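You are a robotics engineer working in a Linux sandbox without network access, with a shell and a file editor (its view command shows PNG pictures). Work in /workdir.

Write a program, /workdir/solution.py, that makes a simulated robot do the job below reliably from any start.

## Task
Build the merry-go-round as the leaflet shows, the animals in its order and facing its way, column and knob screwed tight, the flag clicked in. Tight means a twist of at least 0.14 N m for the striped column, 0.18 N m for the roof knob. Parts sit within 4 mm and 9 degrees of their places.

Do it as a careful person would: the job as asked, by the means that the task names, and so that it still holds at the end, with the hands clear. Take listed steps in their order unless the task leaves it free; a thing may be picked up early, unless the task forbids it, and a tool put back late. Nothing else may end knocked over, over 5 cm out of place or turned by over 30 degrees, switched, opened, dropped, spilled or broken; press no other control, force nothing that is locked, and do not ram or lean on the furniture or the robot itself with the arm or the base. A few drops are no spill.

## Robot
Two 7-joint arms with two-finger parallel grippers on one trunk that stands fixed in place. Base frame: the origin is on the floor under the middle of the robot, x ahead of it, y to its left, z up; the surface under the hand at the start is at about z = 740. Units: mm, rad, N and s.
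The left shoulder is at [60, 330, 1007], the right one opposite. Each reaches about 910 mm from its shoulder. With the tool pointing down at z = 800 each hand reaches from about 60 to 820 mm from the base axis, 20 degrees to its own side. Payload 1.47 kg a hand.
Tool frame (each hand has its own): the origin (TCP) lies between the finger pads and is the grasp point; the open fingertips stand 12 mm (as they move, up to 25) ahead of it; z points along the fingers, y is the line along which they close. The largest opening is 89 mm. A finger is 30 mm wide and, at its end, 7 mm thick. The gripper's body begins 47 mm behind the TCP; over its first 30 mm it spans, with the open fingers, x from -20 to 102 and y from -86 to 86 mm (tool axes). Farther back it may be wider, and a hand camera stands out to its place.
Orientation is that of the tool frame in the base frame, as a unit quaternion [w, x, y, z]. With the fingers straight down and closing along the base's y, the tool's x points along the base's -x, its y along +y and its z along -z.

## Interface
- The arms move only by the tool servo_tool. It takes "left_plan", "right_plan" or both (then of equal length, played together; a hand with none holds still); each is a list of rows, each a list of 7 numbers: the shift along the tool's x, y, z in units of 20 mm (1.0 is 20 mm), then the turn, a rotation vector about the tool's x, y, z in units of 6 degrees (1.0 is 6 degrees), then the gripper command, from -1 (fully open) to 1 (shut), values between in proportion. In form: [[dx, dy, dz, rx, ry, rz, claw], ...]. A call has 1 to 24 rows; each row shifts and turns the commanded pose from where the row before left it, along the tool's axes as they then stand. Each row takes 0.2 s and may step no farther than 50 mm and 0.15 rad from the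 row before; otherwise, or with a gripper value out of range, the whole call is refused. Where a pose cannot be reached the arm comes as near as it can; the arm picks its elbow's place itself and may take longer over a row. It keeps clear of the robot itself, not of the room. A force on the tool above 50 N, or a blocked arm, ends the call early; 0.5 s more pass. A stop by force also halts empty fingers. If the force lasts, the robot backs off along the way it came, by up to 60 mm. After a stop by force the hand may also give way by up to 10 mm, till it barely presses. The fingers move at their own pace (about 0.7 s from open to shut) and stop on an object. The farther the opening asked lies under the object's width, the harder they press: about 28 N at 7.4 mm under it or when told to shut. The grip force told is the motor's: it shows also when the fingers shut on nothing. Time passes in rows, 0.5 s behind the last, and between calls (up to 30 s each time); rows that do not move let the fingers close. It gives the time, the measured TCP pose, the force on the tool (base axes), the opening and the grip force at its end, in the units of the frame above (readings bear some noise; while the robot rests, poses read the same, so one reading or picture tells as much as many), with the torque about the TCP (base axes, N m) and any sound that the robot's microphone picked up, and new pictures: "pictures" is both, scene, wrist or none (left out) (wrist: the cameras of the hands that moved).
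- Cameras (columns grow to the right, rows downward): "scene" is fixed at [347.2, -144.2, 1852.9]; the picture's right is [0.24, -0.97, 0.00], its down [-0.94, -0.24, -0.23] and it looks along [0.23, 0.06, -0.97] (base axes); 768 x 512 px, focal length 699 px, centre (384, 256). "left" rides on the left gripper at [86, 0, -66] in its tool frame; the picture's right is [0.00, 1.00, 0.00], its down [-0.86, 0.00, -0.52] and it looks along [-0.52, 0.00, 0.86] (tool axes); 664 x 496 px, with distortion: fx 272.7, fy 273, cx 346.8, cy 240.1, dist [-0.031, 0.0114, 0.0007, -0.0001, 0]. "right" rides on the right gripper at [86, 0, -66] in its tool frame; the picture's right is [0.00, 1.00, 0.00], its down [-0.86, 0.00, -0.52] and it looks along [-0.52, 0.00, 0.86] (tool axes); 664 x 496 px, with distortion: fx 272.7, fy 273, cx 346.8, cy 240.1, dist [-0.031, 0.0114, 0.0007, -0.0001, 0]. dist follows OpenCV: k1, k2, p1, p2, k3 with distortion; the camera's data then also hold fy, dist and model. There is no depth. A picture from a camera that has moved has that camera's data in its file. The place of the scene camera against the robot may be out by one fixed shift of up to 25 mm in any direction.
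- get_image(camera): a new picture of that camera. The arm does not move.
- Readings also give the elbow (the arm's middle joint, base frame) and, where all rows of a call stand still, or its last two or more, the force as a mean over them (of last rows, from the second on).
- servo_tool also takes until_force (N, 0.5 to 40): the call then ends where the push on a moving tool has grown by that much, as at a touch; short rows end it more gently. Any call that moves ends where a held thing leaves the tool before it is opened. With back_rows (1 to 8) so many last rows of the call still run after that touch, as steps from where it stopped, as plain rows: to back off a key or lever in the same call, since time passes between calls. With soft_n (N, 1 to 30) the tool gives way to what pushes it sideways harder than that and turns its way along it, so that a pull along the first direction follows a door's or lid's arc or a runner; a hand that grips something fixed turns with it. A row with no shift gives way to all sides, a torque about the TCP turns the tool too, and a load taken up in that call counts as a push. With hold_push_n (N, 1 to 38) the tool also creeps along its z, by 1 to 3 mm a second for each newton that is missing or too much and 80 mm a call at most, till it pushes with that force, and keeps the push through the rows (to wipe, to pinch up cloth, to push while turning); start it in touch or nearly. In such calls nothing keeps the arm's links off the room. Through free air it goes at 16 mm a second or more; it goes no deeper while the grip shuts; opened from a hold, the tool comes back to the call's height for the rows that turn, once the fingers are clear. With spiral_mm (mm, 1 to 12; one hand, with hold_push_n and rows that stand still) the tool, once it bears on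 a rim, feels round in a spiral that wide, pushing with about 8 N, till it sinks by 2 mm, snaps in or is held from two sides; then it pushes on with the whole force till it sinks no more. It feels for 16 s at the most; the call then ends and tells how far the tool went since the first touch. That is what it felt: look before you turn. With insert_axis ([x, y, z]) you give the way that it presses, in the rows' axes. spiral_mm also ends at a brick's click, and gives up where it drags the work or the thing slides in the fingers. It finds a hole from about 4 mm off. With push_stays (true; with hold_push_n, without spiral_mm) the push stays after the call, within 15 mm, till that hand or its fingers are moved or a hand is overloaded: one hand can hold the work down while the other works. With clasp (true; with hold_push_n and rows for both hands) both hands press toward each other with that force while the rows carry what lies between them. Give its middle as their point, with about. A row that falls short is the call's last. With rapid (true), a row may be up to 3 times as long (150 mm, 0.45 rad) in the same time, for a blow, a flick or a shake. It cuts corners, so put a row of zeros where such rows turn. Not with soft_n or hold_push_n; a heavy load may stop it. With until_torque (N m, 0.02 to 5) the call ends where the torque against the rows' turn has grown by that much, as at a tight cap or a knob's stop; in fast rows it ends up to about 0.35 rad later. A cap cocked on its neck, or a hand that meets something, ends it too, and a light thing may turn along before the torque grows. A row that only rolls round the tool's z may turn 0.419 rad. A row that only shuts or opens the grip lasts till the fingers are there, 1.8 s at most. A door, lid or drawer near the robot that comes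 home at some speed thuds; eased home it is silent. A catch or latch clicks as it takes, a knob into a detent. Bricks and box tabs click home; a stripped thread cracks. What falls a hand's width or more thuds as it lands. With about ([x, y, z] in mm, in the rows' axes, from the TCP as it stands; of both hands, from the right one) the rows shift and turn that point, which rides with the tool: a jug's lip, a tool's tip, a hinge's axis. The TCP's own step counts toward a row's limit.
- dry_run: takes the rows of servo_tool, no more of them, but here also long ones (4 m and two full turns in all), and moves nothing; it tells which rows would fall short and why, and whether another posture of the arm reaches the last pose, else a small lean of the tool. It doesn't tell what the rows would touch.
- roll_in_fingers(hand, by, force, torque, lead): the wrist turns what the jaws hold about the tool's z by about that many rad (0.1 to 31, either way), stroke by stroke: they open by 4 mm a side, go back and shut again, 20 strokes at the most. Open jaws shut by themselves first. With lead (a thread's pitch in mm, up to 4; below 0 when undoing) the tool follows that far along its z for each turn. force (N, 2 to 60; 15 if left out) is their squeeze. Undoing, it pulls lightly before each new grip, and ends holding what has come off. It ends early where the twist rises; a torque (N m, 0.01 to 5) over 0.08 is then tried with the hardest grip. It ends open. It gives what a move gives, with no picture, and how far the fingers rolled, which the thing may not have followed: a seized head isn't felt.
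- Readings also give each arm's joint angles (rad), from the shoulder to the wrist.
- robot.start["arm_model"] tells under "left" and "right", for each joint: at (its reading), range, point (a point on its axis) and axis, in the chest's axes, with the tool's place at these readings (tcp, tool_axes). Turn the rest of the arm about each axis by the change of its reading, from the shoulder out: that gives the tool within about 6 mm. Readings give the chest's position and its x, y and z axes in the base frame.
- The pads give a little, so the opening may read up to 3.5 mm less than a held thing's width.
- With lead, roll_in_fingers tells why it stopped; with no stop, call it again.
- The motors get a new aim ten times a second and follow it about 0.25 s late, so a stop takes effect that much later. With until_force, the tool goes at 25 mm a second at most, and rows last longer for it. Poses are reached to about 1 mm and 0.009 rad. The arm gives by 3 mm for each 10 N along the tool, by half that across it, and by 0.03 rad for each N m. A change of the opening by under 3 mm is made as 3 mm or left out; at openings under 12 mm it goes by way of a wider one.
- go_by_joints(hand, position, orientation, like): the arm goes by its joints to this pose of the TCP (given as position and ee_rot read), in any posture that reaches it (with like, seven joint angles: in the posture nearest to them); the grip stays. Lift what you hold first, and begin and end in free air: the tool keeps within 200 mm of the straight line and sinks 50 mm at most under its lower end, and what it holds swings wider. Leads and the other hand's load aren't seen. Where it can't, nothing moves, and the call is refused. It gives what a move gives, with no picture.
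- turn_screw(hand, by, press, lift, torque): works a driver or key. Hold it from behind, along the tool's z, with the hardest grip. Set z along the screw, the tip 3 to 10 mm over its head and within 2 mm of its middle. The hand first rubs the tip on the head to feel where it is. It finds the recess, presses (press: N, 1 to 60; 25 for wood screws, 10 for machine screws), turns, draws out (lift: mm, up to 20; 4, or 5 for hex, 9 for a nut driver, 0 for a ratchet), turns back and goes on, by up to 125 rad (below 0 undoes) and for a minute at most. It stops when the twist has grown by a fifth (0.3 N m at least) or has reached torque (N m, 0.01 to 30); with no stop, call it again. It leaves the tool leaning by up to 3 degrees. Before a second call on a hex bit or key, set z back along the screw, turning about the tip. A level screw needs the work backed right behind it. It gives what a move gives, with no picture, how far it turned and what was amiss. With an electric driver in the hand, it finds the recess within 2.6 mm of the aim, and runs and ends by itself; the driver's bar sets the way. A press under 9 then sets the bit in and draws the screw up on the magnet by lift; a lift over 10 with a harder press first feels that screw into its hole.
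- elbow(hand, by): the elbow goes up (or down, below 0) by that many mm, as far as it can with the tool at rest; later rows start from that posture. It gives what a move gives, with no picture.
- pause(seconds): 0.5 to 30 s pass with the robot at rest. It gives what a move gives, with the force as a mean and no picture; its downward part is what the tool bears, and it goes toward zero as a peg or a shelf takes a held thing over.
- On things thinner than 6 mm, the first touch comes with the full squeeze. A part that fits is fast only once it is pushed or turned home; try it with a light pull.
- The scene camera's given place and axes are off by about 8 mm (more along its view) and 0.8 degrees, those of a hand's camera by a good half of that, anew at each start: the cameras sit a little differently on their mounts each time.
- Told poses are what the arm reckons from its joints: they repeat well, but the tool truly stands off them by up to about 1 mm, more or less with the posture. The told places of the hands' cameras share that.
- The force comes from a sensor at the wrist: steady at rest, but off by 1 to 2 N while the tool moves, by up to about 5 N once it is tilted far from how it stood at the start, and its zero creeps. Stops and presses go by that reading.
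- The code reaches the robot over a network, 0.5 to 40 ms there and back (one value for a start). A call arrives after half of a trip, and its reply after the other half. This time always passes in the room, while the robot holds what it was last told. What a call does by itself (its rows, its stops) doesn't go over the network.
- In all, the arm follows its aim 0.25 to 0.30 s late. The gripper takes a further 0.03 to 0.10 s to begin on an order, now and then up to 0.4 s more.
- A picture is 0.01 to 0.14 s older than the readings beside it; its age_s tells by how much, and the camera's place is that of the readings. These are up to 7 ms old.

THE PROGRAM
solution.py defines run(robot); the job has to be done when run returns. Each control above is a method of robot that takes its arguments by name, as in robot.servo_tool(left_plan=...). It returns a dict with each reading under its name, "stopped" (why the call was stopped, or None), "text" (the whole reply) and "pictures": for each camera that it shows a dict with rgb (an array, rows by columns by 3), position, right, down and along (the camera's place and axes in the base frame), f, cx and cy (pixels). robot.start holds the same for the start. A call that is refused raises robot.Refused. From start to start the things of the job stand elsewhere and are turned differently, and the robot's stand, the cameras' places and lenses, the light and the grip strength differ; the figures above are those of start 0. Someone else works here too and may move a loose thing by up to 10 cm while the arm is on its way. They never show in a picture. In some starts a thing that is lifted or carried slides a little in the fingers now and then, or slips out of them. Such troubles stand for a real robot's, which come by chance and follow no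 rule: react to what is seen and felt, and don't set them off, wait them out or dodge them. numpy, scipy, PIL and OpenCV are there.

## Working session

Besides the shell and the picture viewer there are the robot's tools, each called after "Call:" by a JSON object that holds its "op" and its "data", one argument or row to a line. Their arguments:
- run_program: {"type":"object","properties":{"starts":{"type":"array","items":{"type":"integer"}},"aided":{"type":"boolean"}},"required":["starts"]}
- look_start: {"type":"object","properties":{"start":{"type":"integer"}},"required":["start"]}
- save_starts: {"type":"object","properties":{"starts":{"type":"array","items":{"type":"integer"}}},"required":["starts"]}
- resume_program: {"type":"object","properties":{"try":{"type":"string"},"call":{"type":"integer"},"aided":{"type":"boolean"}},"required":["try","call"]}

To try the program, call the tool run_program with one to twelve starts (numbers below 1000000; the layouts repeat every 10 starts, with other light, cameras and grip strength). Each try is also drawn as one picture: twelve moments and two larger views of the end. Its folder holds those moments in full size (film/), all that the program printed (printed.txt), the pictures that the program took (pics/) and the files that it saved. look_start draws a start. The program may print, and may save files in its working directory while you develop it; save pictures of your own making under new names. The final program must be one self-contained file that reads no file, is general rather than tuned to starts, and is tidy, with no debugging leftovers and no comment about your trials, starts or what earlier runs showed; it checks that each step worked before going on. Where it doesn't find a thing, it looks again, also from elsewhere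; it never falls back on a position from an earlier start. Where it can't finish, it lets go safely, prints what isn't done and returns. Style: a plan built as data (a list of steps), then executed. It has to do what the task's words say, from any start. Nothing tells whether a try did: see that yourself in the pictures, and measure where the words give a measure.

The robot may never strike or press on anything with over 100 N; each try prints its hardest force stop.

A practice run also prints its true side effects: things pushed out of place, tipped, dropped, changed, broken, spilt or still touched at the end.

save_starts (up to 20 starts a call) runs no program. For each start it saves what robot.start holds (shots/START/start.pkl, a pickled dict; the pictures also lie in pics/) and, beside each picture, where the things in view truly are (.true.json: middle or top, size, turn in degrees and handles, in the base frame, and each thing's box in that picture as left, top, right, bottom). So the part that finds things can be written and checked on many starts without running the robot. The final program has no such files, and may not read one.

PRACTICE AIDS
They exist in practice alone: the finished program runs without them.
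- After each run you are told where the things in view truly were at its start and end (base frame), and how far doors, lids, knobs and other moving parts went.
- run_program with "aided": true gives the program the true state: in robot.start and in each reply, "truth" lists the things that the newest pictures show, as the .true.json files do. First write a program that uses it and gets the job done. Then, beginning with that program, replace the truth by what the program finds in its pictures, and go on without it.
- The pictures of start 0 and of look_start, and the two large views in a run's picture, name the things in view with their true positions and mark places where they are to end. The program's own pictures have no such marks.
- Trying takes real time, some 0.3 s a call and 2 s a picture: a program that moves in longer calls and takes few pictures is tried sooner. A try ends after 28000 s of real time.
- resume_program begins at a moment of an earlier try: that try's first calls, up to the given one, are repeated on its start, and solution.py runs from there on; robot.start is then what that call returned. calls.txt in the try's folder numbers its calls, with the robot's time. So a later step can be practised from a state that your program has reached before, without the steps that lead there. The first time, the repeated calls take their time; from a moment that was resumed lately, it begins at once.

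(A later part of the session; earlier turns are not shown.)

```bash
cd /workdir && ls && wc -l dev/*.py && cat dev/b.sh
```

```text
dev
dev_031
dev_034
dev_035
dev_036
dev_040
pics
runs
shots
solution.py
start0
tmp
    98 dev/10_geometry.py
    60 dev/20_mesh.py
    79 dev/25_shapes.py
    39 dev/30_gripper.py
   184 dev/40_arm.py
   199 dev/45_parts.py
   215 dev/50_views.py
    99 dev/55_fit.py
   196 dev/60_find.py
    94 dev/65_space.py
   155 dev/70_table.py
    84 dev/75_choose.py
   655 dev/80_builder.py
    60 dev/90_plan.py
    10 dev/dbg.py
    84 dev/lib0.py
    53 dev/lib1.py
   135 dev/trace.py
  2499 total
#!/bin/bash
# b.sh            final build;  b.sh dev [STOP] [runs/NNN_startS/stateK.pkl]   build with the trace
cd /workdir; cat dev/[0-9][0-9]_*.py > solution.py
if [ "$1" = dev ]; then
  cat dev/trace.py >> solution.py; echo "STOP = ${2:-99}" >> solution.py; echo "DROP = dict($DROP)" >> solution.py
  python3 -c "
import sys,pickle
b=open(sys.argv[1],'rb').read() if sys.argv[1] else None
print('RESUME =',repr(b))
if b: print('resume at call',pickle.loads(b)['n'],file=sys.stderr)" "$3" >> solution.py
fi
python3 -c "import ast;ast.parse(open('/workdir/solution.py').read())"; wc -l solution.py
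```

```bash
cd /workdir && cat dev/80_builder.py
```

```text
# ---------------------------------------------------------------------------------------------------- getting about

CAMERA = np.array([86.0, 0.0, -66.0])       # in the tool frame
STATIONS = [  # rounds of places to look from: x, y and the heading, all toward the arm's own side, and the tilt
    [(330, 170, 0, 30), (560, 170, 0, 30), (560, 430, 10, 30), (330, 430, 20, 30)],
    [(450, 520, 50, 25), (660, 330, 0, 20), (640, 120, -25, 30), (400, 60, -50, 25), (380, 300, 0, 0)],
]


class Scout:
    """Moves the arms through free air, and finds out with their cameras where things are."""

    def __init__(self, robot, names):
        self.arms = [Arm(robot, 'right'), Arm(robot, 'left')]
        self.table = Table(names)

    def other(self, arm):
        return self.arms[arm is self.arms[0]]

    def space(self, arm, *without):
        other = self.other(arm)
        hand = apply(other.tool, np.vstack([box_corners(box) for box in hand_boxes(other.gap)]))
        return Space([hand, *self.table.clouds(arm.load, *without)])

    def glide(self, arm, goal):
        """Takes the hand to the goal by the first route that the arm can follow; tells whether there is one."""
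        legs = next((legs for legs in routes(arm, goal, self.space(arm)) if arm.can_follow(sum(legs, []))), [])
        for leg in legs:
            if not arm.follow(leg + leg[-1:]):
                if 'force' in str(arm.reply['stopped']):
                    raise Trouble(f'the {arm.side} hand met something on its way')
                return False
            arm.raise_elbow()
        return bool(legs)

    def travel(self, arm, goal):
        """Takes the hand to the goal; if need be by way of its easiest posture, taken high over everything."""
        if self.glide(arm, goal):
            return
        top = max([TABLE_Z + 130] + [apply(part.pose, part.shape.corners)[:, 2].max() for part in self.table.toy])
        for floor in (FLOORS[0], top + 70):
            ways = [line(arm.aim, T) for T in ways_up(arm, arm.aim, floor, self.space(arm))]
            arm.follow(next((way for way in ways if arm.can_follow(way)), ways[0] if ways else []))
        if underside(arm, arm.tool) < top + 45:
            raise Trouble(f'the {arm.side} hand cannot get clear')
        arm.swing(shifted(arm.home, Z * max(0, top + 70 - underside(arm, arm.home))))
        if not self.glide(arm, goal):
            raise Trouble(f'the {arm.side} hand has no free way')

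    def visit(self, arm, goal):
        """A picture from there, in a list that is empty if the hand cannot get there."""
        if arm.joints.solve([goal])[1][0] > 6 or self.space(arm).room(arm, [goal]) < 20:
            return []
        try:
            self.travel(arm, goal)
        except Dropped:
            raise
        except Trouble:
            return []
        return [arm.look()]

    def park(self, arm):
        """Takes the arm out of the way, and back into its easiest posture."""
        if apart(arm.aim, arm.home)[0] > 10:
            self.travel(arm, arm.home)
            arm.set_gap(FULL_GAP)
        if np.abs(arm.read('joint angles') - arm.joints.solve([arm.home])[0][0]).max() > 0.6:
            arm.swing(arm.home)

    def scan(self, arm, stations):
        self.park(self.other(arm))
        views = []
        for x, y, facing, tilt in stations:
            facing = rad(facing) * arm.outward
            views += self.visit(arm, pose((x, y * arm.outward, 1085), hand_rotation(facing, rad(tilt), facing)))
        return views

    def regard(self, arm, point, facing, tilt, toward, distance):
        """Looks at a point; the angles are in degrees, and the headings count from the way to it from the shoulder."""
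        ahead = heading(point - arm.joints.shoulder)
        R = hand_rotation(ahead + rad(facing), rad(tilt), ahead + rad(toward))
        return self.visit(arm, pose(point - R @ (CAMERA + distance * unit((-0.3, 0, 1))), R))

    def calibrate_camera(self, arm):
        """Calibrates on the big round parts; returns the pictures taken for that."""
        marks, views, sightings = [self.table[name] for name in ('base', 'platform', 'roof')], [], []
        for stations in STATIONS:
            views += self.scan(arm, stations)
            sightings = [sighting for part in marks for sighting in sight(views, part)]
            if any(part is marks[0] for _, part, _ in sightings):
                break
        else:
            raise Trouble('the base is nowhere to be seen')
        calibrate(arm, sightings)
        more = [view for angles in ((-100, 20, 0, 290), (0, 15, 0, 270), (100, 20, 0, 290), (60, 45, 60, 330),
                                    (-60, 45, -60, 330)) for view in self.regard(arm, marks[0].middle, *angles)]
        arm.mount = np.eye(4)
        calibrate(arm, sightings + [sighting for part in marks for sighting in sight(more, part)])
        self.park(arm)
        return views + [arm.look()], more

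    def survey(self):
        table, (wide, near) = self.table, zip(*(self.calibrate_camera(arm) for arm in self.arms[::-1]))
        views = sum(wide, [])
        table['base'].built = True
        table['leaflet'].pose = find_leaflet(views, table['leaflet'])[0]
        table.discover(views)
        table.discover(sum(near, []))
        for part in table.missing:
            if part.pose is None and part.name != 'holder':
                self.seek(part)

    def look_round(self, spot, distance):
        """Pictures of a spot from up to three sides."""
        arm = min(self.arms, key=lambda arm: norm(arm.joints.shoulder - spot))
        self.park(self.other(arm))
        angles = ((0, 20, 0), (50, 35, 0), (-50, 35, 0), (0, -15, 0), (110, 25, 0), (-110, 25, 0),
                  (0, 45, 30), (30, 55, 60), (-30, 55, 60), (0, 55, 150), (0, -40, 0))
        return list(itertools.islice((view for facing, tilt, more in angles
                                      for view in self.regard(arm, spot, facing, tilt, facing, distance + more)), 3))

    def look_about(self, spot):
        """Sets of pictures: round the spot if there is one, then of all the table."""
        if spot is not None:
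            yield self.look_round(spot, 300)
        for stations, arm in itertools.product(STATIONS[::-1], self.arms):
            yield self.scan(arm, stations)

    def seek(self, part):
        """Looks for a part from one place after another, and makes out from close by how it lies."""
        part.pose = None
        for views in self.look_about(part.lost_at):
            self.table.discover(views)
            if part.pose is not None and self.table.examine(self.look_round(part.middle, 170 + part.shape.radius), part):
                part.lost_at = None
                return

    def whereabouts(self, name):
        """The loose parts of that name whose places are known, after a search for those that were lost."""
        parts = self.table.all(name, built=False)
        for part in parts:
            if part.pose is None or part.lost_at is not None:
                self.seek(part)
        if all(part.pose is None for part in parts):
            raise Trouble(f'the {name} is nowhere to be seen')
        return [part for part in parts if part.pose is not None]

    def inspect(self, arm, part):
        """Measures a part of the toy from above with this arm's camera; tells how well the picture bears it out."""
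        self.park(self.other(arm))
        point = apply(part.pose, part.heart)
        for angles in ((0, 25, 0, 230), (40, 35, 40, 260), (-40, 35, -40, 260), (0, 45, 0, 320)):
            for view in self.regard(arm, point, *angles):
                if self.table.track_toy(view):
                    return self.table.track_upright(view, part)
        raise Trouble('the toy is not where it was')

    def confirm(self, arm, part):
        """Checks in pictures that the part has stayed in its place."""
        view = arm.look()
        self.table.track_toy(view)
        if self.table.track_upright(view, part) > FOUND or self.inspect(arm, part) > FOUND:
            return
        views, place, slot = self.look_round(part.middle, 250), part.pose, part.slot
        score = search(views, part, place, self.table.parts, 2, present=True)[1]
        if score < FOUND:
            part.lose()
            self.table.discover(views)
            if score < SEEN - 0.05 if part.pose is None else norm(part.middle - apply(place, part.heart)) > 5:
                raise Trouble(f'the {part.name} is not in its place')
            part.built, part.pose, part.slot, part.lost_at = True, place, slot, None


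# ---------------------------------------------------------------------------------------------------- handling parts

def clicked(sounds):
    """Whether something has clicked home, and not popped out since."""
    return re.findall('snap|click|pop', ' '.join(sounds))[-1:] in (['snap'], ['click'])


def pecks(spacing):
    """Offsets in rings round the aim, for feeling where a part goes in."""
    grid = [spacing * (a * level(0) + b * level(math.pi / 3)) for a in range(-2, 3) for b in range(-2, 3) if abs(a + b) < 3]
    return sorted(grid, key=lambda offset: (round(norm(offset) / spacing), heading(offset)))


class Handler(Scout):
    """Picks parts up, and puts them where they belong."""

    def approach(self, arm, part, grip):
        """Brings the open hand round the part, measuring the part on the way."""
        self.park(self.other(arm))
        arm.opening = grip.opening
        self.travel(arm, backed(part.pose @ grip.pick, HOVER))
        for distance in (30, 0):
            before, view = part.pose, arm.look()
            if part.built:
                self.table.track_toy(view)
                self.table.track_upright(view, part)
            else:
                if not self.table.relocate(view, part):
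                    part.lose()
                self.table.review(view, part)
            if part.pose is None or norm(part.middle - apply(before, part.heart)) > 15 or apart(before, part.pose)[1] > 0.3:
                raise Moved(f'the {part.name} has been moved')
            goal = part.pose @ grip.pick
            way = [backed(goal, distance + 25), backed(goal, distance)]
            if min(self.space(arm).hand_room(T, grip.opening) for T in way + [goal]) < TIGHT - 1.5:
                raise Moved(f'there is no room beside the {part.name}')
            arm.go(line(arm.aim, way[0]) + line(way[0], way[1], 12 if distance else 4), until_force=8)
        arm.correct(goal)

    def pick(self, arm, part, grip):
        self.approach(arm, part, grip)
        arm.set_gap(0)
        if abs(arm.gap - grip.width) > (3.5 if grip.final else 9):
            arm.set_gap(grip.opening)
            raise Trouble(f'the fingers did not get hold of the {part.name}')
        hold = inv(arm.tool) @ part.pose
        hold = turned(hold, turn_between((hold @ grip.tool)[:3, 1], Y), apply(hold, grip.point))
        arm.load, arm.grip, arm.hold = part, replace(grip, width=arm.gap), shifted(hold, -Y * apply(hold, grip.point)[1])
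        arm.taken_from, arm.sounds = part.pose, []
        self.lift(arm)

    def lift(self, arm):
        """Lifts the load till it is clear of what it stood in or on; sideways first if something hangs over it."""
        space, start, part = self.space(arm), arm.aim, arm.load
        rise = next((rise for rise in (25, 40, 60, 80) if space.part_room(part, shifted(part.pose, Z * (rise - 10))) > 6), 25)
        back = -start[:3, 2] / max(-start[2, 2], 0.5) * (1, 1, 0)
        asides = [0 * X] + [length * level(k * math.pi / 4) for length in (15, 35) for k in range(8) if not part.racked]
        ways = [[shifted(start, aside + slant * height + Z * height) for height in (3, rise / 2, rise, max(rise, 60))]
                for aside in asides for slant in (0 * X, back * (not part.racked))]
        ways = [way for way in ways if min(space.hand_room(T, arm.gap) for T in way) > TIGHT - 1.5] or ways[1:2]
        rooms = [min(space.part_room(part, T @ arm.hold) for T in line(start, way[0], 6) + way) for way in ways]
        way = ways[np.argmax(rooms) if rooms[0] < 3 < max(rooms) else 0]
        arm.go(line(start, shifted(start, Z * 3), 1.5) + line(shifted(start, Z * 3), way[0], 8) + way[1:3])

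    def lookout(self, view, site):
        """A pose near the site from which the camera sees it past the hand and its load (None if there is none)."""
        arm, space = view.arm, self.space(view.arm)
        R, target = (site.pose @ inv(arm.hold))[:3, :3], apply(site.pose, Z * site.travel)
        ball, options = 16 * np.vstack([np.eye(3), -np.eye(3)]), []
        for distance, pitch, side in itertools.product(range(140, 350, 30), (0.5, 0.3, 0.8, 0.1), (0, 0.25, -0.25)):
            spot = CAMERA + distance * unit((-pitch, side, 1))
            probes, T = apply(view.tool, spot + ball), pose(target - R @ spot, R)
            if (view.shows(probes).all()
                    and not hidden(arm.load.shape, arm.load.pose, view.eye[:3, 3], probes).any()
                    and not any(hidden(part.shape, part.pose, apply(T, CAMERA), target[None] + Z * 15)[0]
                                for part in self.table.toy if part is not site.host)):
                options.append(T)
        strains = arm.joints.solve(options)[1] if options else []
        return next((T for limit in (1.5, 6) for T, strain in zip(options, strains)
                     if strain < limit and space.room(arm, [T]) > 18 and list(ways_up(arm, T, FLOORS[1], space))), None)

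    def line_up(self, arm, site):
        """Brings the load over its site, after measuring both."""
        table, view = self.table, arm.look()
        table.track_load(view)
        lookout = self.lookout(view, site) if site.host and not arm.load.broad else None
        if lookout is not None:
            self.travel(arm, lookout)
            view = arm.look()
            table.track_load(view)
            if not table.track_toy(view):
                self.inspect(arm, site.host)
            elif 0 < table.track_upright(view, site.host) < SEEN - 0.15 and site.host.name == 'pole':
                self.confirm(arm, site.host)
        for _ in range(3):
            self.travel(arm, shifted(site.pose, Z * (site.travel + CLEAR)) @ inv(arm.hold))
            before = site.pose
            if site.host and lookout is None:
                table.track_toy(self.other(arm).look(), ignore=7)
            if table.track_load(arm.look())[0] + apart(before, site.pose)[0] < 6:
                return

    def sink(self, arm, site, bottom):
        """Lowers the load to that height over its seat, giving way where it is pushed aside; tells whether it got there."""
        free = arm.read('contact_force')
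        for _ in range(5):
            left = site.height(arm.load) - bottom
            if left < 12 or arm.shift(-Z * (left - 5), 3, until_force=6):
                arm.shift(-Z * (site.height(arm.load) - bottom + 2), 1, until_force=4)
            if site.height(arm.load) < bottom + 2:
                return True
< truncated lines 285-364 >
...ad) % 4]
        return [Site(table[step.host], turned(seat, Z * rad(yaw), Z), step.travel) for yaw in ALL_ROUND]

    def best(self, takes, sites):
        return choose(self.arms, Space(self.table.clouds()), takes, sites, self.failures)

    def arrange(self, takes, step):
        """The best choice for a step, also counting on turns of the platform."""
        best = self.best(takes, self.sites(step))
        turnable = step.host in ('platform', 'pole') and self.table.all('pole', built=True)
        for angle in (45, -45, 90, -90, 135, -135, 180) if turnable else ():
            toll = 1.5 + abs(angle) / 150
            if best.cost > toll + 1.8:
                self.table.spin(rad(angle))
                choice = self.best(takes, self.sites(step))
                self.table.spin(-rad(angle))
                best = min(best, replace(choice, cost=choice.cost + toll, spin=angle), key=lambda choice: choice.cost)
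        return best

    def fetch(self, step):
        """Gets the step's part into a hand that can fit it, turning the platform or moving the part first if need be."""
        bearable = 9
        for _ in range(8):
            parts = self.whereabouts(step.part)
            choice = self.arrange(grips_on(parts, final=True), step)
            try:
                if choice.cost > bearable and self.make_handy(parts[0], choice.cost):
                    bearable = 1e3
                elif choice.cost == math.inf:
                    break
                elif choice.spin:
                    self.spin(rad(np.clip(choice.spin, -90, 90)))
                else:
                    self.failures.append((choice.arm, choice.grip.name))
                    if choice.part.broad:
                        self.inspect(choice.arm, choice.site.host)
                    self.pick(choice.arm, choice.part, choice.grip)
                    return choice
            except Moved:
                self.failures.clear()
        raise Trouble(f'the {step.part} cannot be picked up')

    def free_spot(self, part, side):
        """A place for the part on the left (1) or right (-1) of the table, with room round it and in easy reach."""
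        spots = np.array(list(itertools.product(range(380, 661, 20), side * np.arange(0, 481, 20))), float)
        room = cKDTree(np.vstack(self.table.clouds(part))[:, :2]).query(spots)[0] - part.shape.radius
        room = np.minimum(room, np.linalg.norm(spots - self.table['base'].middle[:2], axis=1) - 190)
        return spots[np.argmax(np.minimum(room, 60) - np.linalg.norm(spots - (450, 0), axis=1) / 10 - 1e3 * (room < 25))]

    def stopovers(self, part, stance, side):
        """Poses for the part on a free spot, turned this way and that."""
        spot = self.free_spot(part, side)
        return [Site(None, part.moved(stance, spot, rad(yaw))) for yaw in range(0, 360, 45)]

    def relay(self, part, stance, cost, onward=None):
        """Sets the part down in a stance where it costs less than that to take it, either for fitting it or for bringing
        it into the onward stance; tells whether it could."""
        best, stand_in, takes = Choice(cost - 2), Part(part.name), grips_on([part], final=False)
        for side in sorted((1, -1), key=lambda side: -side * part.middle[1]):
            ends = self.stopovers(part, onward, side) if onward is not None else None
            for spot in self.stopovers(part, stance, side):
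                stand_in.pose, choice = spot.pose, self.best(takes, [spot])
                if choice.cost < math.inf:
                    choice.cost = choice.cost / 3 + self.best(grips_on([stand_in], not ends), ends or [spot]).cost
                best = min(best, choice, key=lambda choice: choice.cost)
            if best.arm:
                self.failures.append((best.arm, best.grip.name))
                self.pick(best.arm, part, best.grip)
                self.set_down(best.arm, best.site)
                self.failures.pop()
                return True
        return False

    def escapes(self, part, space, rise):
        """Straight ways out to free room for a part that is raised by so much, the most promising first."""
        spot, raised = self.free_spot(part, np.sign(part.middle[1])), shifted(part.pose, Z * rise)
        floor = apply(part.pose, part.shape.corners)[:, 2].min() - TABLE_Z
        rolls = not rise and part.kind.period == ROUND and abs(part.pose[2, 2]) < 0.5
        angles = [angle for angle in range(0, 360, 18) if not rolls or angle % 180 in (0, 18, 162)]
        ways = [length * level(heading(part.pose[:, 2]) + rad(angle)) for length in (50, 100, 150, 200) for angle in angles]
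        need = max(3 * (rise > 0), min(10, space.part_room(part, raised) - 2))
        ways = [way for way in ways if space.part_room(part, shifted(part.pose, way - Z * floor)) > 12
                and norm(part.middle[:2] + way[:2] - spot) < norm(part.middle[:2] - spot) + 40]
        for way in sorted(ways, key=lambda way: norm(part.middle[:2] + way[:2] - spot)):
            if min(space.part_room(part, T) for T in [raised, *line(raised, shifted(raised, way), 10)]) > need:
                yield way

    def haul(self, part):
        """Shifts a part toward free room: held just over what is in the way, or else dragged under the fingertips.

        Tells whether a hand could get at it for that.
        """
        space, options = Space(self.table.clouds(part)), []
        for rise in (8, 36, 75, 0):
            takes = grips_on([part], False, part.clutches() if rise else part.presses(space))
            for rank, way in enumerate(itertools.islice(self.escapes(part, space, rise), 8)):
                poses = line(shifted(part.pose, Z * rise), shifted(part.pose, Z * rise + way), 10)
                choice = self.best(takes, [Site(None, poses[-1])])
                if choice.arm and min(space.hand_room(T @ choice.grip.pick, choice.grip.width) for T in poses) > TIGHT:
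                    options.append((choice.cost + rise / 40 + rank / 4, choice, rise, way))
                    break
        if not options:
            return False
        _, choice, rise, way = min(options, key=lambda option: option[0])
        arm = choice.arm
        self.failures.append((arm, choice.grip.name))
        self.approach(arm, part, choice.grip)
        if rise:
            arm.set_gap(0)
            ready = arm.shift(Z * rise, 4, until_force=10)
        else:
            ready = not arm.shift(-Z * 12, 0.8, until_force=3) and arm.shift(-Z * 2.5)
        if ready:
            arm.shift(way, 6, until_force=12)
        if rise:
            arm.shift(-Z * (underside(arm, arm.aim) - TABLE_Z - 2), 3, until_force=4)
        else:
            arm.shift(Z * 8, 2)
        self.let_go(arm)
        part.pose = choice.site.pose
        part.lose()
        return True

    def make_handy(self, part, cost):
        """Moves a part that is awkward to take, or turns over one that has fallen; tells whether it did anything."""
        kind = part.kind
        handy = part.resting(max(kind.falls if kind.lift else kind.rests, key=lambda up: part.pose[2, :3] @ up))
        if self.relay(part, handy, cost):
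            return True
        stances = [part.pose, *(part.resting(up) for up in kind.falls)]
        return cost == math.inf and (any(self.relay(part, stance, cost, handy) for stance in stances) or self.haul(part))

    def spin(self, angle):
        """Turns the platform by the top of a pole; if a pad can push it along, the fingers need not shut."""
        table, options, axis = self.table, [], self.table['platform'].pose[:3, 3]
        for arm, pole, grip in itertools.product(self.arms, table.all('pole', built=True), POLE_PUSHERS):
            ends = [turned(pole.pose @ grip.tool, Z * angle * share, axis) for share in (0, 0.5, 1)]
            q, strain = arm.joints.solve([backed(ends[0], HOVER), *ends])
            if np.abs(np.diff(q[:, 6])).max() < 2 and strain.max() < math.inf:
                space = self.space(arm)
                room = min(space.hand_room(backed(ends[0], distance), grip.opening) for distance in (0, 30, 60))
                options.append((strain.max() + crowding(room) + grip.cost / 3 + 3 * (grip.name[1] % 180 != 0)
                                + 3 * self.failures.count((arm, grip.name)), arm, pole, grip))
        cost, arm, pole, grip = min(options, key=lambda option: option[0], default=(math.inf,) + (None,) * 3)
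        if cost == math.inf:
            raise Trouble('no hand can turn the platform')
        self.failures.append((arm, grip.name))
        self.approach(arm, pole, grip)
        arm.set_gap(0 if grip.name[1] % 180 else 13)
        start, axis = arm.aim, table['platform'].pose[:3, 3]
        arm.follow([turned(start, Z * angle * share, axis) for share in np.minimum(np.linspace(0.05, 1.1, 22), 1)], until_force=12)
        table.spin(wrap(heading(arm.tool[:3, 3] - axis) - heading(start[:3, 3] - axis)))
        self.let_go(arm)
        table.track_toy(arm.look())
        self.failures.pop()

    def fit(self, step):
        """Puts the step's part in its place; returns the arm, which is still round it, and the part."""
        choice = self.fetch(step)
        arm, part, site = choice.arm, choice.part, choice.site
        for last in (False, False, True):
            try:
                self.line_up(arm, site)
                self.enter(arm, site, step)
                self.lower(arm, site)
                break
            except Dropped:
                if norm((part.lost_at - apply(site.pose, part.heart))[:2]) > 8:
                    raise
                break                   # it fell right over its place, and may well be in it
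            except Trouble:
                if last or not site.host.built:
                    raise
        part.built, part.slot, part.pose = True, site.slot, site.pose
        if step.part == 'pole':
            part.pose = site.host.pose @ hole(site.slot) @ pose(Z * step.seat)
        self.failures.clear()
        return arm, part

    def release(self, arm, part, step):
        """All that a part needs which is held by its own weight."""
        self.let_go(arm)
        return arm

    def straddle(self, arm, part, ways):
        """Lets go of a part of the toy, and comes back to it from above with the hand that best can; returns its arm."""
        self.empty(arm)
        self.confirm(arm, part)
        choice = self.best([(part, grip) for grip in ways], [Site(None, part.pose)])
        if choice.cost == math.inf:
            raise Trouble(f'no hand can get over the {part.name}')
        self.failures.append((choice.arm, choice.grip.name))
        self.approach(choice.arm, part, choice.grip)
        return choice.arm

    def turn_tight(self, arm, part, step):
        """Turns what is between the fingers till it has run down its thread and is tight."""
        arm.load = None
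        for _ in range(5):
            report = arm.do('roll_in_fingers', by=31, lead=PITCH, torque=TWIST)
            slip = re.search(r'at about ([\d.]+) N m', report)
            part.turns += float(re.search(r'fingers rolled: ([\d.]+)', report)[1]) / (2 * math.pi)
            if 'rose to the torque' in report or slip and float(slip[1]) > step.torque + 0.02:
                break
        else:
            raise Trouble(f'the {part.name} does not come tight')
        arm.opening = arm.gap
        if part.turns * PITCH < step.thread / 2:
            arm.do('roll_in_fingers', by=-2 * math.pi * part.turns, lead=-PITCH)
            part.turns = 0.0
            raise Trouble(f'the {part.name} binds on its thread')
        part.pose = pose(apply(self.table[step.host].pose, Z * step.seat), part.pose[:3, :3])
        return self.release(arm, part, step)

    def screw_column(self, arm, column, step):
        """The fingers only just reach the column's body, with the palm right over the top of its rod."""
        arm = self.straddle(arm, column, COLUMN_TURNERS)
        if arm.shift(-Z * 16, 1, until_force=3):
            raise Trouble('the column is not standing on its stud')
        arm.shift(Z * 1.5)
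        return self.turn_tight(arm, column, step)

    def screw_knob(self, arm, knob, step):
        if not arm.load:
            arm = self.straddle(arm, knob, [grip for grip in knob.kind.grips if grip.final])
        return self.turn_tight(arm, knob, step)

    def push_home(self, arm, depth):
        """Pushes down ever harder till a click is heard; tells whether one was."""
        for force in (12, 22, 32, 39):
            if not clicked(arm.sounds):
                arm.shift(-Z * depth, depth / 23.5, until_force=force)
                arm.relax()
        return clicked(arm.sounds)

    def click_in(self, arm, flag, step):
        """Pushes the flag home while it is in the fingers, or else with their tips on its top."""
        if not (arm.load and self.push_home(arm, 28)):
            arm = self.straddle(arm, flag, FLAG_PRESSERS)
            arm.set_gap(0)
            home = self.push_home(arm, 22)
            arm.shift(Z * 15)
            if not home:
                raise Trouble('the flag does not click')
        return self.release(arm, flag, step)

    def empty(self, arm):
        """Frees the hand: a loose part is put back, or down on a free spot, before the fingers open."""
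        part = arm.load
        if part and not part.built:
            spots = [part.moved(arm.taken_from, self.free_spot(part, side)) for side in (arm.outward, -arm.outward)]
            for T in [arm.taken_from, *spots]:
                try:
                    return self.set_down(arm, Site(None, T, 14.0 * (part.name == 'pole')))
                except Trouble:
                    if not arm.load:
                        break
        if arm.load and not part.built:
            arm.shift(-Z * (underside(arm, arm.aim) - TABLE_Z), 5, until_force=4)
            part.lose()
        if arm.load or self.space(arm).room(arm, [arm.aim]) < 15:
            self.let_go(arm)

    @staticmethod
    def safely(action, *arguments):
        """Tells whether the action went through. Whatever ends it is told, and must not keep the hands from being freed."""
        try:
            action(*arguments)
        except Exception as trouble:
            print(f'{type(trouble).__name__}: {trouble}')
            return False
        return True

    def recover(self):
        for arm in self.arms:
            self.safely(self.empty, arm)

    def attempt(self, job):
        """Has one more try at what is left of a job."""
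        job.tries += 1
        if not job.placed:
            (job.arm, job.part), job.fast, job.checked = self.fit(job.step), False, False
        if not job.fast:
            job.arm, job.fast = job.step.finish(self, job.arm, job.part, job.step), True
        self.confirm(job.arm, job.part)
        job.checked = True
        self.failures.clear()

    def stand_clear(self):
        self.recover()
        for arm in self.arms:
            self.safely(self.park, arm)
```

```bash
cd /workdir && sed -n 280,368p dev/80_builder.py; cat dev/90_plan.py dev/75_choose.py dev/65_space.py
```

```text
            left = site.height(arm.load) - bottom
            if left < 12 or arm.shift(-Z * (left - 5), 3, until_force=6):
                arm.shift(-Z * (site.height(arm.load) - bottom + 2), 1, until_force=4)
            if site.height(arm.load) < bottom + 2:
                return True
            arm.follow([shifted(arm.aim, -Z * 3)] * 2)
            push = arm.read('contact_force') - free
            blocked = push[2] > 3.3
            if blocked and norm(push[:2]) < 1.2:
                break
            arm.follow([shifted(arm.aim, np.r_[0.2 * push[:2].clip(-6, 6) + 0.6 * blocked * unit(push[:2]), 3.5 * blocked])] * 2)
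        return False

    def starts_thread(self, arm):
        """Turns the load half round under a light push, and tries with a light pull whether a thread holds it."""
        axis, back = arm.load.pose[:3, 3], max(0.0, 0.5 - arm.read('joint angles')[6])
        arm.follow([turned(arm.aim, Z * angle, axis) for angle in np.linspace(0, back, 2 + int(back / 0.13))])
        arm.follow([turned(arm.aim, -Z * angle, axis) for angle in np.linspace(0, 3, 23)], hold_push_n=4)
        arm.shift(Z * 1.2)
        return not arm.shift(Z * 13, 0.6, until_force=6.5)

    def enter(self, arm, site, step):
        """Feels round the site till the load goes in. Where the way in is too short to tell by, a thread has to."""
        for offset in pecks(1.2 * step.play):
            start = shifted(site.pose, Z * (site.travel + 5) + offset) @ inv(arm.hold)
            arm.go(line(arm.aim, start, 8))
            arm.correct(start)
            sunk = self.sink(arm, site, max(site.travel - 8, site.travel / 5))
            if self.starts_thread(arm) if site.travel < 4 else sunk:
                return
            arm.shift(Z * (site.travel + 5 - site.height(arm.load)), 2, until_force=7)
        arm.shift(Z * CLEAR, 4, until_force=7)
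        raise Trouble(f'the {step.part} does not go in')

    def lower(self, arm, site):
        """Slides the load down to its seat. Where it jams, rocking the hand swivels it straight between the fingers."""
        for _ in range(3):
            if self.sink(arm, site, 0.5) or site.height(arm.load) < 7:
                return
            start, pivot = arm.aim, apply(arm.load.pose, Z * 15)
            for lean in (0.12, -0.12, 0.07, -0.07, 0):
                arm.follow(line(arm.aim, turned(start, start[:3, 1] * lean, pivot), 2), until_force=10)

    def let_go(self, arm):
        arm.load = None
        arm.relax()
        arm.set_gap(arm.gap + RELEASE)
        arm.go(line(arm.aim, backed(arm.aim, 45), 10))

    def set_down(self, arm, site):
        part = arm.load
        self.line_up(arm, site)
        arm.go([shifted(site.pose @ inv(arm.hold), Z * (site.travel + 8))])
        self.lower(arm, site)
        self.let_go(arm)
        part.pose = site.pose


# ---------------------------------------------------------------------------------------------------- building

PITCH = 1.25                # of both threads
TWIST = 0.26                # N m; what they are tightened with
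ROD_TOP, PALM = 152.6, 47.2
COLUMN_TURNERS = grips((0, 0, ROD_TOP - PALM + 9 - fingertip(32)), 32, 0, ALL_ROUND, (0,))
FLAG_PRESSERS = grips((0, 0, 68), 0, 0, ALL_ROUND, (0, 12, 24))
POLE_PUSHERS = grips((0, 0, 104), 10, 6, FOUR_SIDES, (0, 15, 30))


class Builder(Handler):
    """Carries out the steps of the plan."""

    def __init__(self, robot):
        super().__init__(robot, ['leaflet', 'base', 'platform', 'roof', 'column', 'elephant', 'rabbit', 'lion', 'crown ring',
                                 'flag', 'bearing ring', 'pony', 'pole', 'pole', 'pole', 'pole', 'knob', 'holder'])
        self.failures = []      # the arms and grips with which something went wrong

    def sites(self, step):
        table, seat = self.table, pose(Z * (step.seat + step.thread))
        poles = table.all('pole', built=True)
        if step.part == 'pole':
            return [Site(table['platform'], hole(slot) @ turned(seat, Z * k * SQUARE, Z), step.travel, slot)
                    for slot in range(4) for k in range(4) if all(pole.slot != slot for pole in poles)]
        if step.host == 'pole':
            return [Site(pole, turned(seat, Z * SQUARE, Z), step.travel, pole.slot) for pole in poles
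                    if not step.ahead or pole.slot == (table['pony'].slot + step.ahead) % 4]
        return [Site(table[step.host], turned(seat, Z * rad(yaw), Z), step.travel) for yaw in ALL_ROUND]

    def best(self, takes, sites):
        return choose(self.arms, Space(self.table.clouds()), takes, sites, self.failures)


# ---------------------------------------------------------------------------------------------------- the plan

@dataclass
class Step:
    part: str
    host: str                   # the part that takes it
    seat: float                 # how high over the host's foot its own ends up
    travel: float               # how far it slides from where it enters ...
    thread: float = 0.0         # ... and how far it is then screwed
    torque: float = 0.0         # N m; the least that counts as tight
    play: float = 1.5           # how far off it may be and still go in
    ahead: int = 0              # for an animal, how many poles it rides ahead of the pony
    finish: Callable = Builder.release


TRIES = 7                                           # at each step
RIDERS = ('pony', 'elephant', 'rabbit', 'lion')     # the leaflet's order; they all face anticlockwise, seen from above

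PLAN = [
    Step('bearing ring', 'base', seat=32, travel=43, play=3),
    Step('platform', 'base', seat=40, travel=35, play=3),
    Step('column', 'base', seat=75, travel=6.5, thread=5, torque=0.14, finish=Builder.screw_column),
    *(Step('pole', 'platform', seat=POLE_FOOT, travel=13.5) for _ in range(4)),
    *(Step(animal, 'pole', seat=26.5, travel=71, play=1, ahead=ahead) for ahead, animal in enumerate(RIDERS)),
    Step('roof', 'column', seat=90, travel=63),
    Step('crown ring', 'column', seat=136, travel=17),
    Step('knob', 'column', seat=144, travel=2, thread=7, torque=0.18, play=1, finish=Builder.screw_knob),
    Step('flag', 'knob', seat=15, travel=11, play=2, finish=Builder.click_in),
]


@dataclass
class Job:
    """How far a step has got. If its part comes off again, it has to be done anew."""
    step: Step
    tries: int = 0
    arm: Arm = None
    part: Part = None
    fast: bool = False
    checked: bool = False

    @property
    def placed(self):
        return self.part is not None and self.part.built

    @property
    def done(self):
        return self.placed and self.checked


def run(robot):
    builder, jobs = Builder(robot), [Job(step) for step in PLAN]
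    surveyed = any(builder.safely(builder.survey) for _ in range(2))
    while (to_do := [job for job in jobs if not job.done]) and surveyed and to_do[0].tries < TRIES:
        if not builder.safely(builder.attempt, to_do[0]):
            builder.recover()
    builder.stand_clear()
    print('not done: ' + ', '.join(job.step.part for job in to_do) if to_do else 'the merry-go-round is built')
# ---------------------------------------------------------------------------------------------------- choosing a grip

HOVER = 85.0                # how far back from its grip the hand stops to look
RELEASE = 8.0               # by how much the fingers open to let go
CLEAR = 24.0                # how high over its entry a part is lined up


@dataclass
class Site:
    """Where a part is to be put: its pose in the frame of the part that takes it, or on the table if there is none."""
    host: Part
    seat: np.ndarray
    travel: float = 0.0
    slot: int = None

    @property
    def pose(self):
        return self.seat if self.host is None else self.host.pose @ self.seat

    def height(self, part):
        return part.pose[2, 3] - self.pose[2, 3]


@dataclass
class Choice:
    cost: float = math.inf
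    arm: Arm = None
    part: Part = None
    grip: Grip = None
    site: Site = None
    spin: int = 0               # the degrees by which the platform has to be turned first


class Ways:
    """Short straight moves of an open hand, each from a first to a last pose, and what they cost an arm."""

    def __init__(self, arm, space, moves):
        self.arm, self.space, self.moves = arm, space, moves
        poses = [T for first, last, _ in moves for T in (first, last, backed(last, 45))] or [arm.home] * 3
        q, strain = arm.joints.solve(poses)
        self.q, self.costs = q[1::3], {}
        self.strains = strain.reshape(-1, 3).max(1) + np.where(np.abs(q[::3] - self.q)[:, 6] > 2, np.inf, 0)

    def cost(self, k):
        if k not in self.costs:
            first, last, gap = self.moves[k]
            poses = [last, backed(last, 20), backed(last, 45), *(blend(last, first, share) for share in (0.3, 0.6, 1))]
            room = self.space.arm_room(self.arm, self.q[k:k + 1])
            for T in poses:
                room = min(room, self.space.hand_room(T, gap)) if room >= TIGHT else room
            self.costs[k] = self.strains[k] + crowding(room)
        return self.costs[k]


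def grips_on(parts, final, ways=None):
    """The pairs of a part and a grip that the table leaves room for."""
    takes = [(part, grip.over_table(part.pose)) for part in parts for grip in ways or part.kind.grips
             if grip.final or not final]
    return [(part, grip) for part, grip in takes if grip]


def choose(arms, space, takes, sites, failures):
    """The arm, the part, the grip and the site that go together with the least strain and the most room."""
    best = Choice()
    for arm in arms:
        picks = Ways(arm, space, [(backed(part.pose @ grip.pick, HOVER), part.pose @ grip.pick, grip.opening)
                                  for part, grip in takes])
        usable = list(dict.fromkeys(grip for k, (_, grip) in enumerate(takes) if picks.strains[k] < math.inf))
        places = Ways(arm, space, [(shifted(site.pose @ grip.tool, Z * (site.travel + CLEAR)), site.pose @ grip.tool,
                                    grip.width + RELEASE) for grip in usable for site in sites])
        options = []
        for k, (part, grip) in enumerate(takes):
            if picks.strains[k] < math.inf:
                extra = grip.cost + 3 * failures.count((arm, grip.name)) + max(0, -arm.outward * part.middle[1] - 60) / 100
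                first = usable.index(grip) * len(sites)
                options += [(extra, k, first + n, site) for n, site in enumerate(sites)]
        for extra, k, n, site in sorted(options, key=lambda o: o[0] + picks.strains[o[1]] + places.strains[o[2]]):
            if extra + picks.strains[k] + places.strains[n] >= best.cost - 0.1:
                break
            if extra + picks.cost(k) < best.cost and extra + picks.cost(k) + places.cost(n) < best.cost:
                best = Choice(extra + picks.cost(k) + places.cost(n), arm, *takes[k], site)
    return best


# ---------------------------------------------------------------------------------------------------- keeping clear

AMPLE = 30.0                # more room than this makes no difference
TIGHT = 4.5                 # less room than this will not do; the fingertips, best known, count 4 mm more than they have
ALLOWANCE = np.where(np.arange(len(hand_boxes(0))) < 4, 4.0, 0.0)
FLOORS = (885, 950, 1010, 1070, 840)        # heights at which a hand may cross the table, the best first
LOW_CARRY = 835                             # a load is carried this low where there is room, since it may slip


def crowding(room):
    """The cost of having only so much room."""
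    return math.inf if room < TIGHT else 8 / room - 8 / AMPLE


class Space:
    """The things that a hand, its arm and its load have to keep clear of."""

    def __init__(self, clouds):
        self.points = np.vstack(clouds)
        self.tree = cKDTree(self.points)

    def hand_room(self, T, gap):
        if (lowest(T, gap) + ALLOWANCE).min() < TABLE_Z + TIGHT + 0.5:
            return 0.0
        boxes, points = hand_boxes(gap), apply(inv(T), self.points)
        points = points[((points > boxes[:, 0].min(0) - AMPLE) & (points < boxes[:, 1].max(0) + AMPLE)).all(1)]
        return min(AMPLE, (box_distances(boxes, points) + ALLOWANCE).min(initial=AMPLE))

    def part_room(self, part, T):
        return min(AMPLE, self.tree.query(apply(T, part.shape.cloud), distance_upper_bound=AMPLE)[0].min())

    def arm_room(self, arm, q):
        """For the forearm and the wrist, taken as a chain of balls."""
        elbow, wrist, flange = arm.joints.forward(np.array(q))[1][:, [3, 5, 6]].transpose(1, 0, 2)
        balls = np.vstack([wrist + share * (end - wrist) for end in (elbow, flange) for share in (0, 0.25, 0.5, 0.75)])
        return min(AMPLE, self.tree.query(balls, distance_upper_bound=100)[0].min() - 60, balls[:, 2].min() - TABLE_Z - 60)

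    def room(self, arm, poses, q=None):
        """The least room that the arm, as it is now and with what it holds, has at these poses."""
        rooms = [self.arm_room(arm, arm.joints.solve(poses)[0] if q is None else q)]
        for T in poses:
            rooms += [self.hand_room(T, gap) for gap in {round(arm.gap), round(arm.gap if arm.load else arm.opening)}]
            if arm.load:
                rooms += [self.part_room(arm.load, T @ arm.hold) + 4, underside(arm, T) - TABLE_Z + 4]
        return min(rooms)


def underside(arm, T):
    """The height of the lowest point of the hand and its load."""
    load = apply(T @ arm.hold, arm.load.shape.corners)[:, 2].min() if arm.load else math.inf
    return min(lowest(T, arm.gap).min(), load)


def ways_up(arm, T, floor, space):
    """Poses with the hand and its load above the floor that have a free straight way to the pose T."""
    need, inward = min(15, space.room(arm, [T]) - 1.5), heading(arm.joints.shoulder - T[:3, 3])
    vias = [shifted(T, Z * max(0, floor - underside(arm, T)) + pull * level(inward + rad(side)))
            for pull, side in ((0, 0), (60, 0), (-60, 0), (130, 0), (80, 55), (80, -55), (-130, 0), (220, 0))]
    for via, strain in zip(vias, arm.joints.solve(vias)[1]):
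        if strain < 6 and space.room(arm, line(T, via, 15)) > need:
            yield via


def crossings(arm, A, B):
    """Ways from A to B, with their postures. The joints turn evenly; but a load goes straight and rises late if it can."""
    roll, (qa, qb) = arm.read('joint angles')[6], arm.joints.solve([A, B])[0]
    qa[6] = roll + wrap(qa[6] - roll)
    sweep = arm.joints.sweep(A, B, qa, qb)
    shares, (low, high) = np.linspace(0, 1, len(sweep) + 1)[1:], (underside(arm, T) for T in (A, B))
    straight = [pose(blend(A, B, share)[:3, 3], T[:3, :3]) for T, share in zip(sweep, shares)]
    for lateness, track in itertools.product((4, 2, 1) if arm.load else (), (straight, sweep)):
        way = [shifted(T, Z * (low + (high - low) * share ** lateness - underside(arm, T))) for T, share in zip(track, shares)]
        postures, strains = arm.joints.solve(way)
        if strains.max() < 8 and np.abs(np.diff([qa, *postures], axis=0)).max() < 0.35:
            yield way, postures
    yield sweep, qa + np.outer(shares, qb - qa)


def routes(arm, goal, space):
    """Ways to the goal with room to spare, as lists of legs: straight if it is near, else up and across, then down."""
    start = arm.aim
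    distance, angle = apart(start, goal)
    need = min(15, space.room(arm, [start, goal]) - 1.5)
    if distance < 200 and angle < 0.5 and space.room(arm, line(start, goal, 12)) > need:
        yield [line(start, goal)]
    A = B = None
    for low, high in [(LOW_CARRY, floor) for floor in FLOORS[:3]] * bool(arm.load) + list(zip(FLOORS, FLOORS)):
        A, B = next(ways_up(arm, start, low, space), A), next(ways_up(arm, goal, high, space), B)
        for across, q in () if A is None or B is None else crossings(arm, A, B):
            if (min(underside(arm, T) for T in across) > min(865, low - 10)
                    and space.room(arm, across, q) > min(20, space.room(arm, [A, B]) - 1.5)):
                yield [line(start, A) + [A] + across] + [line(B, goal)] * (apart(B, goal)[0] > 1)
```

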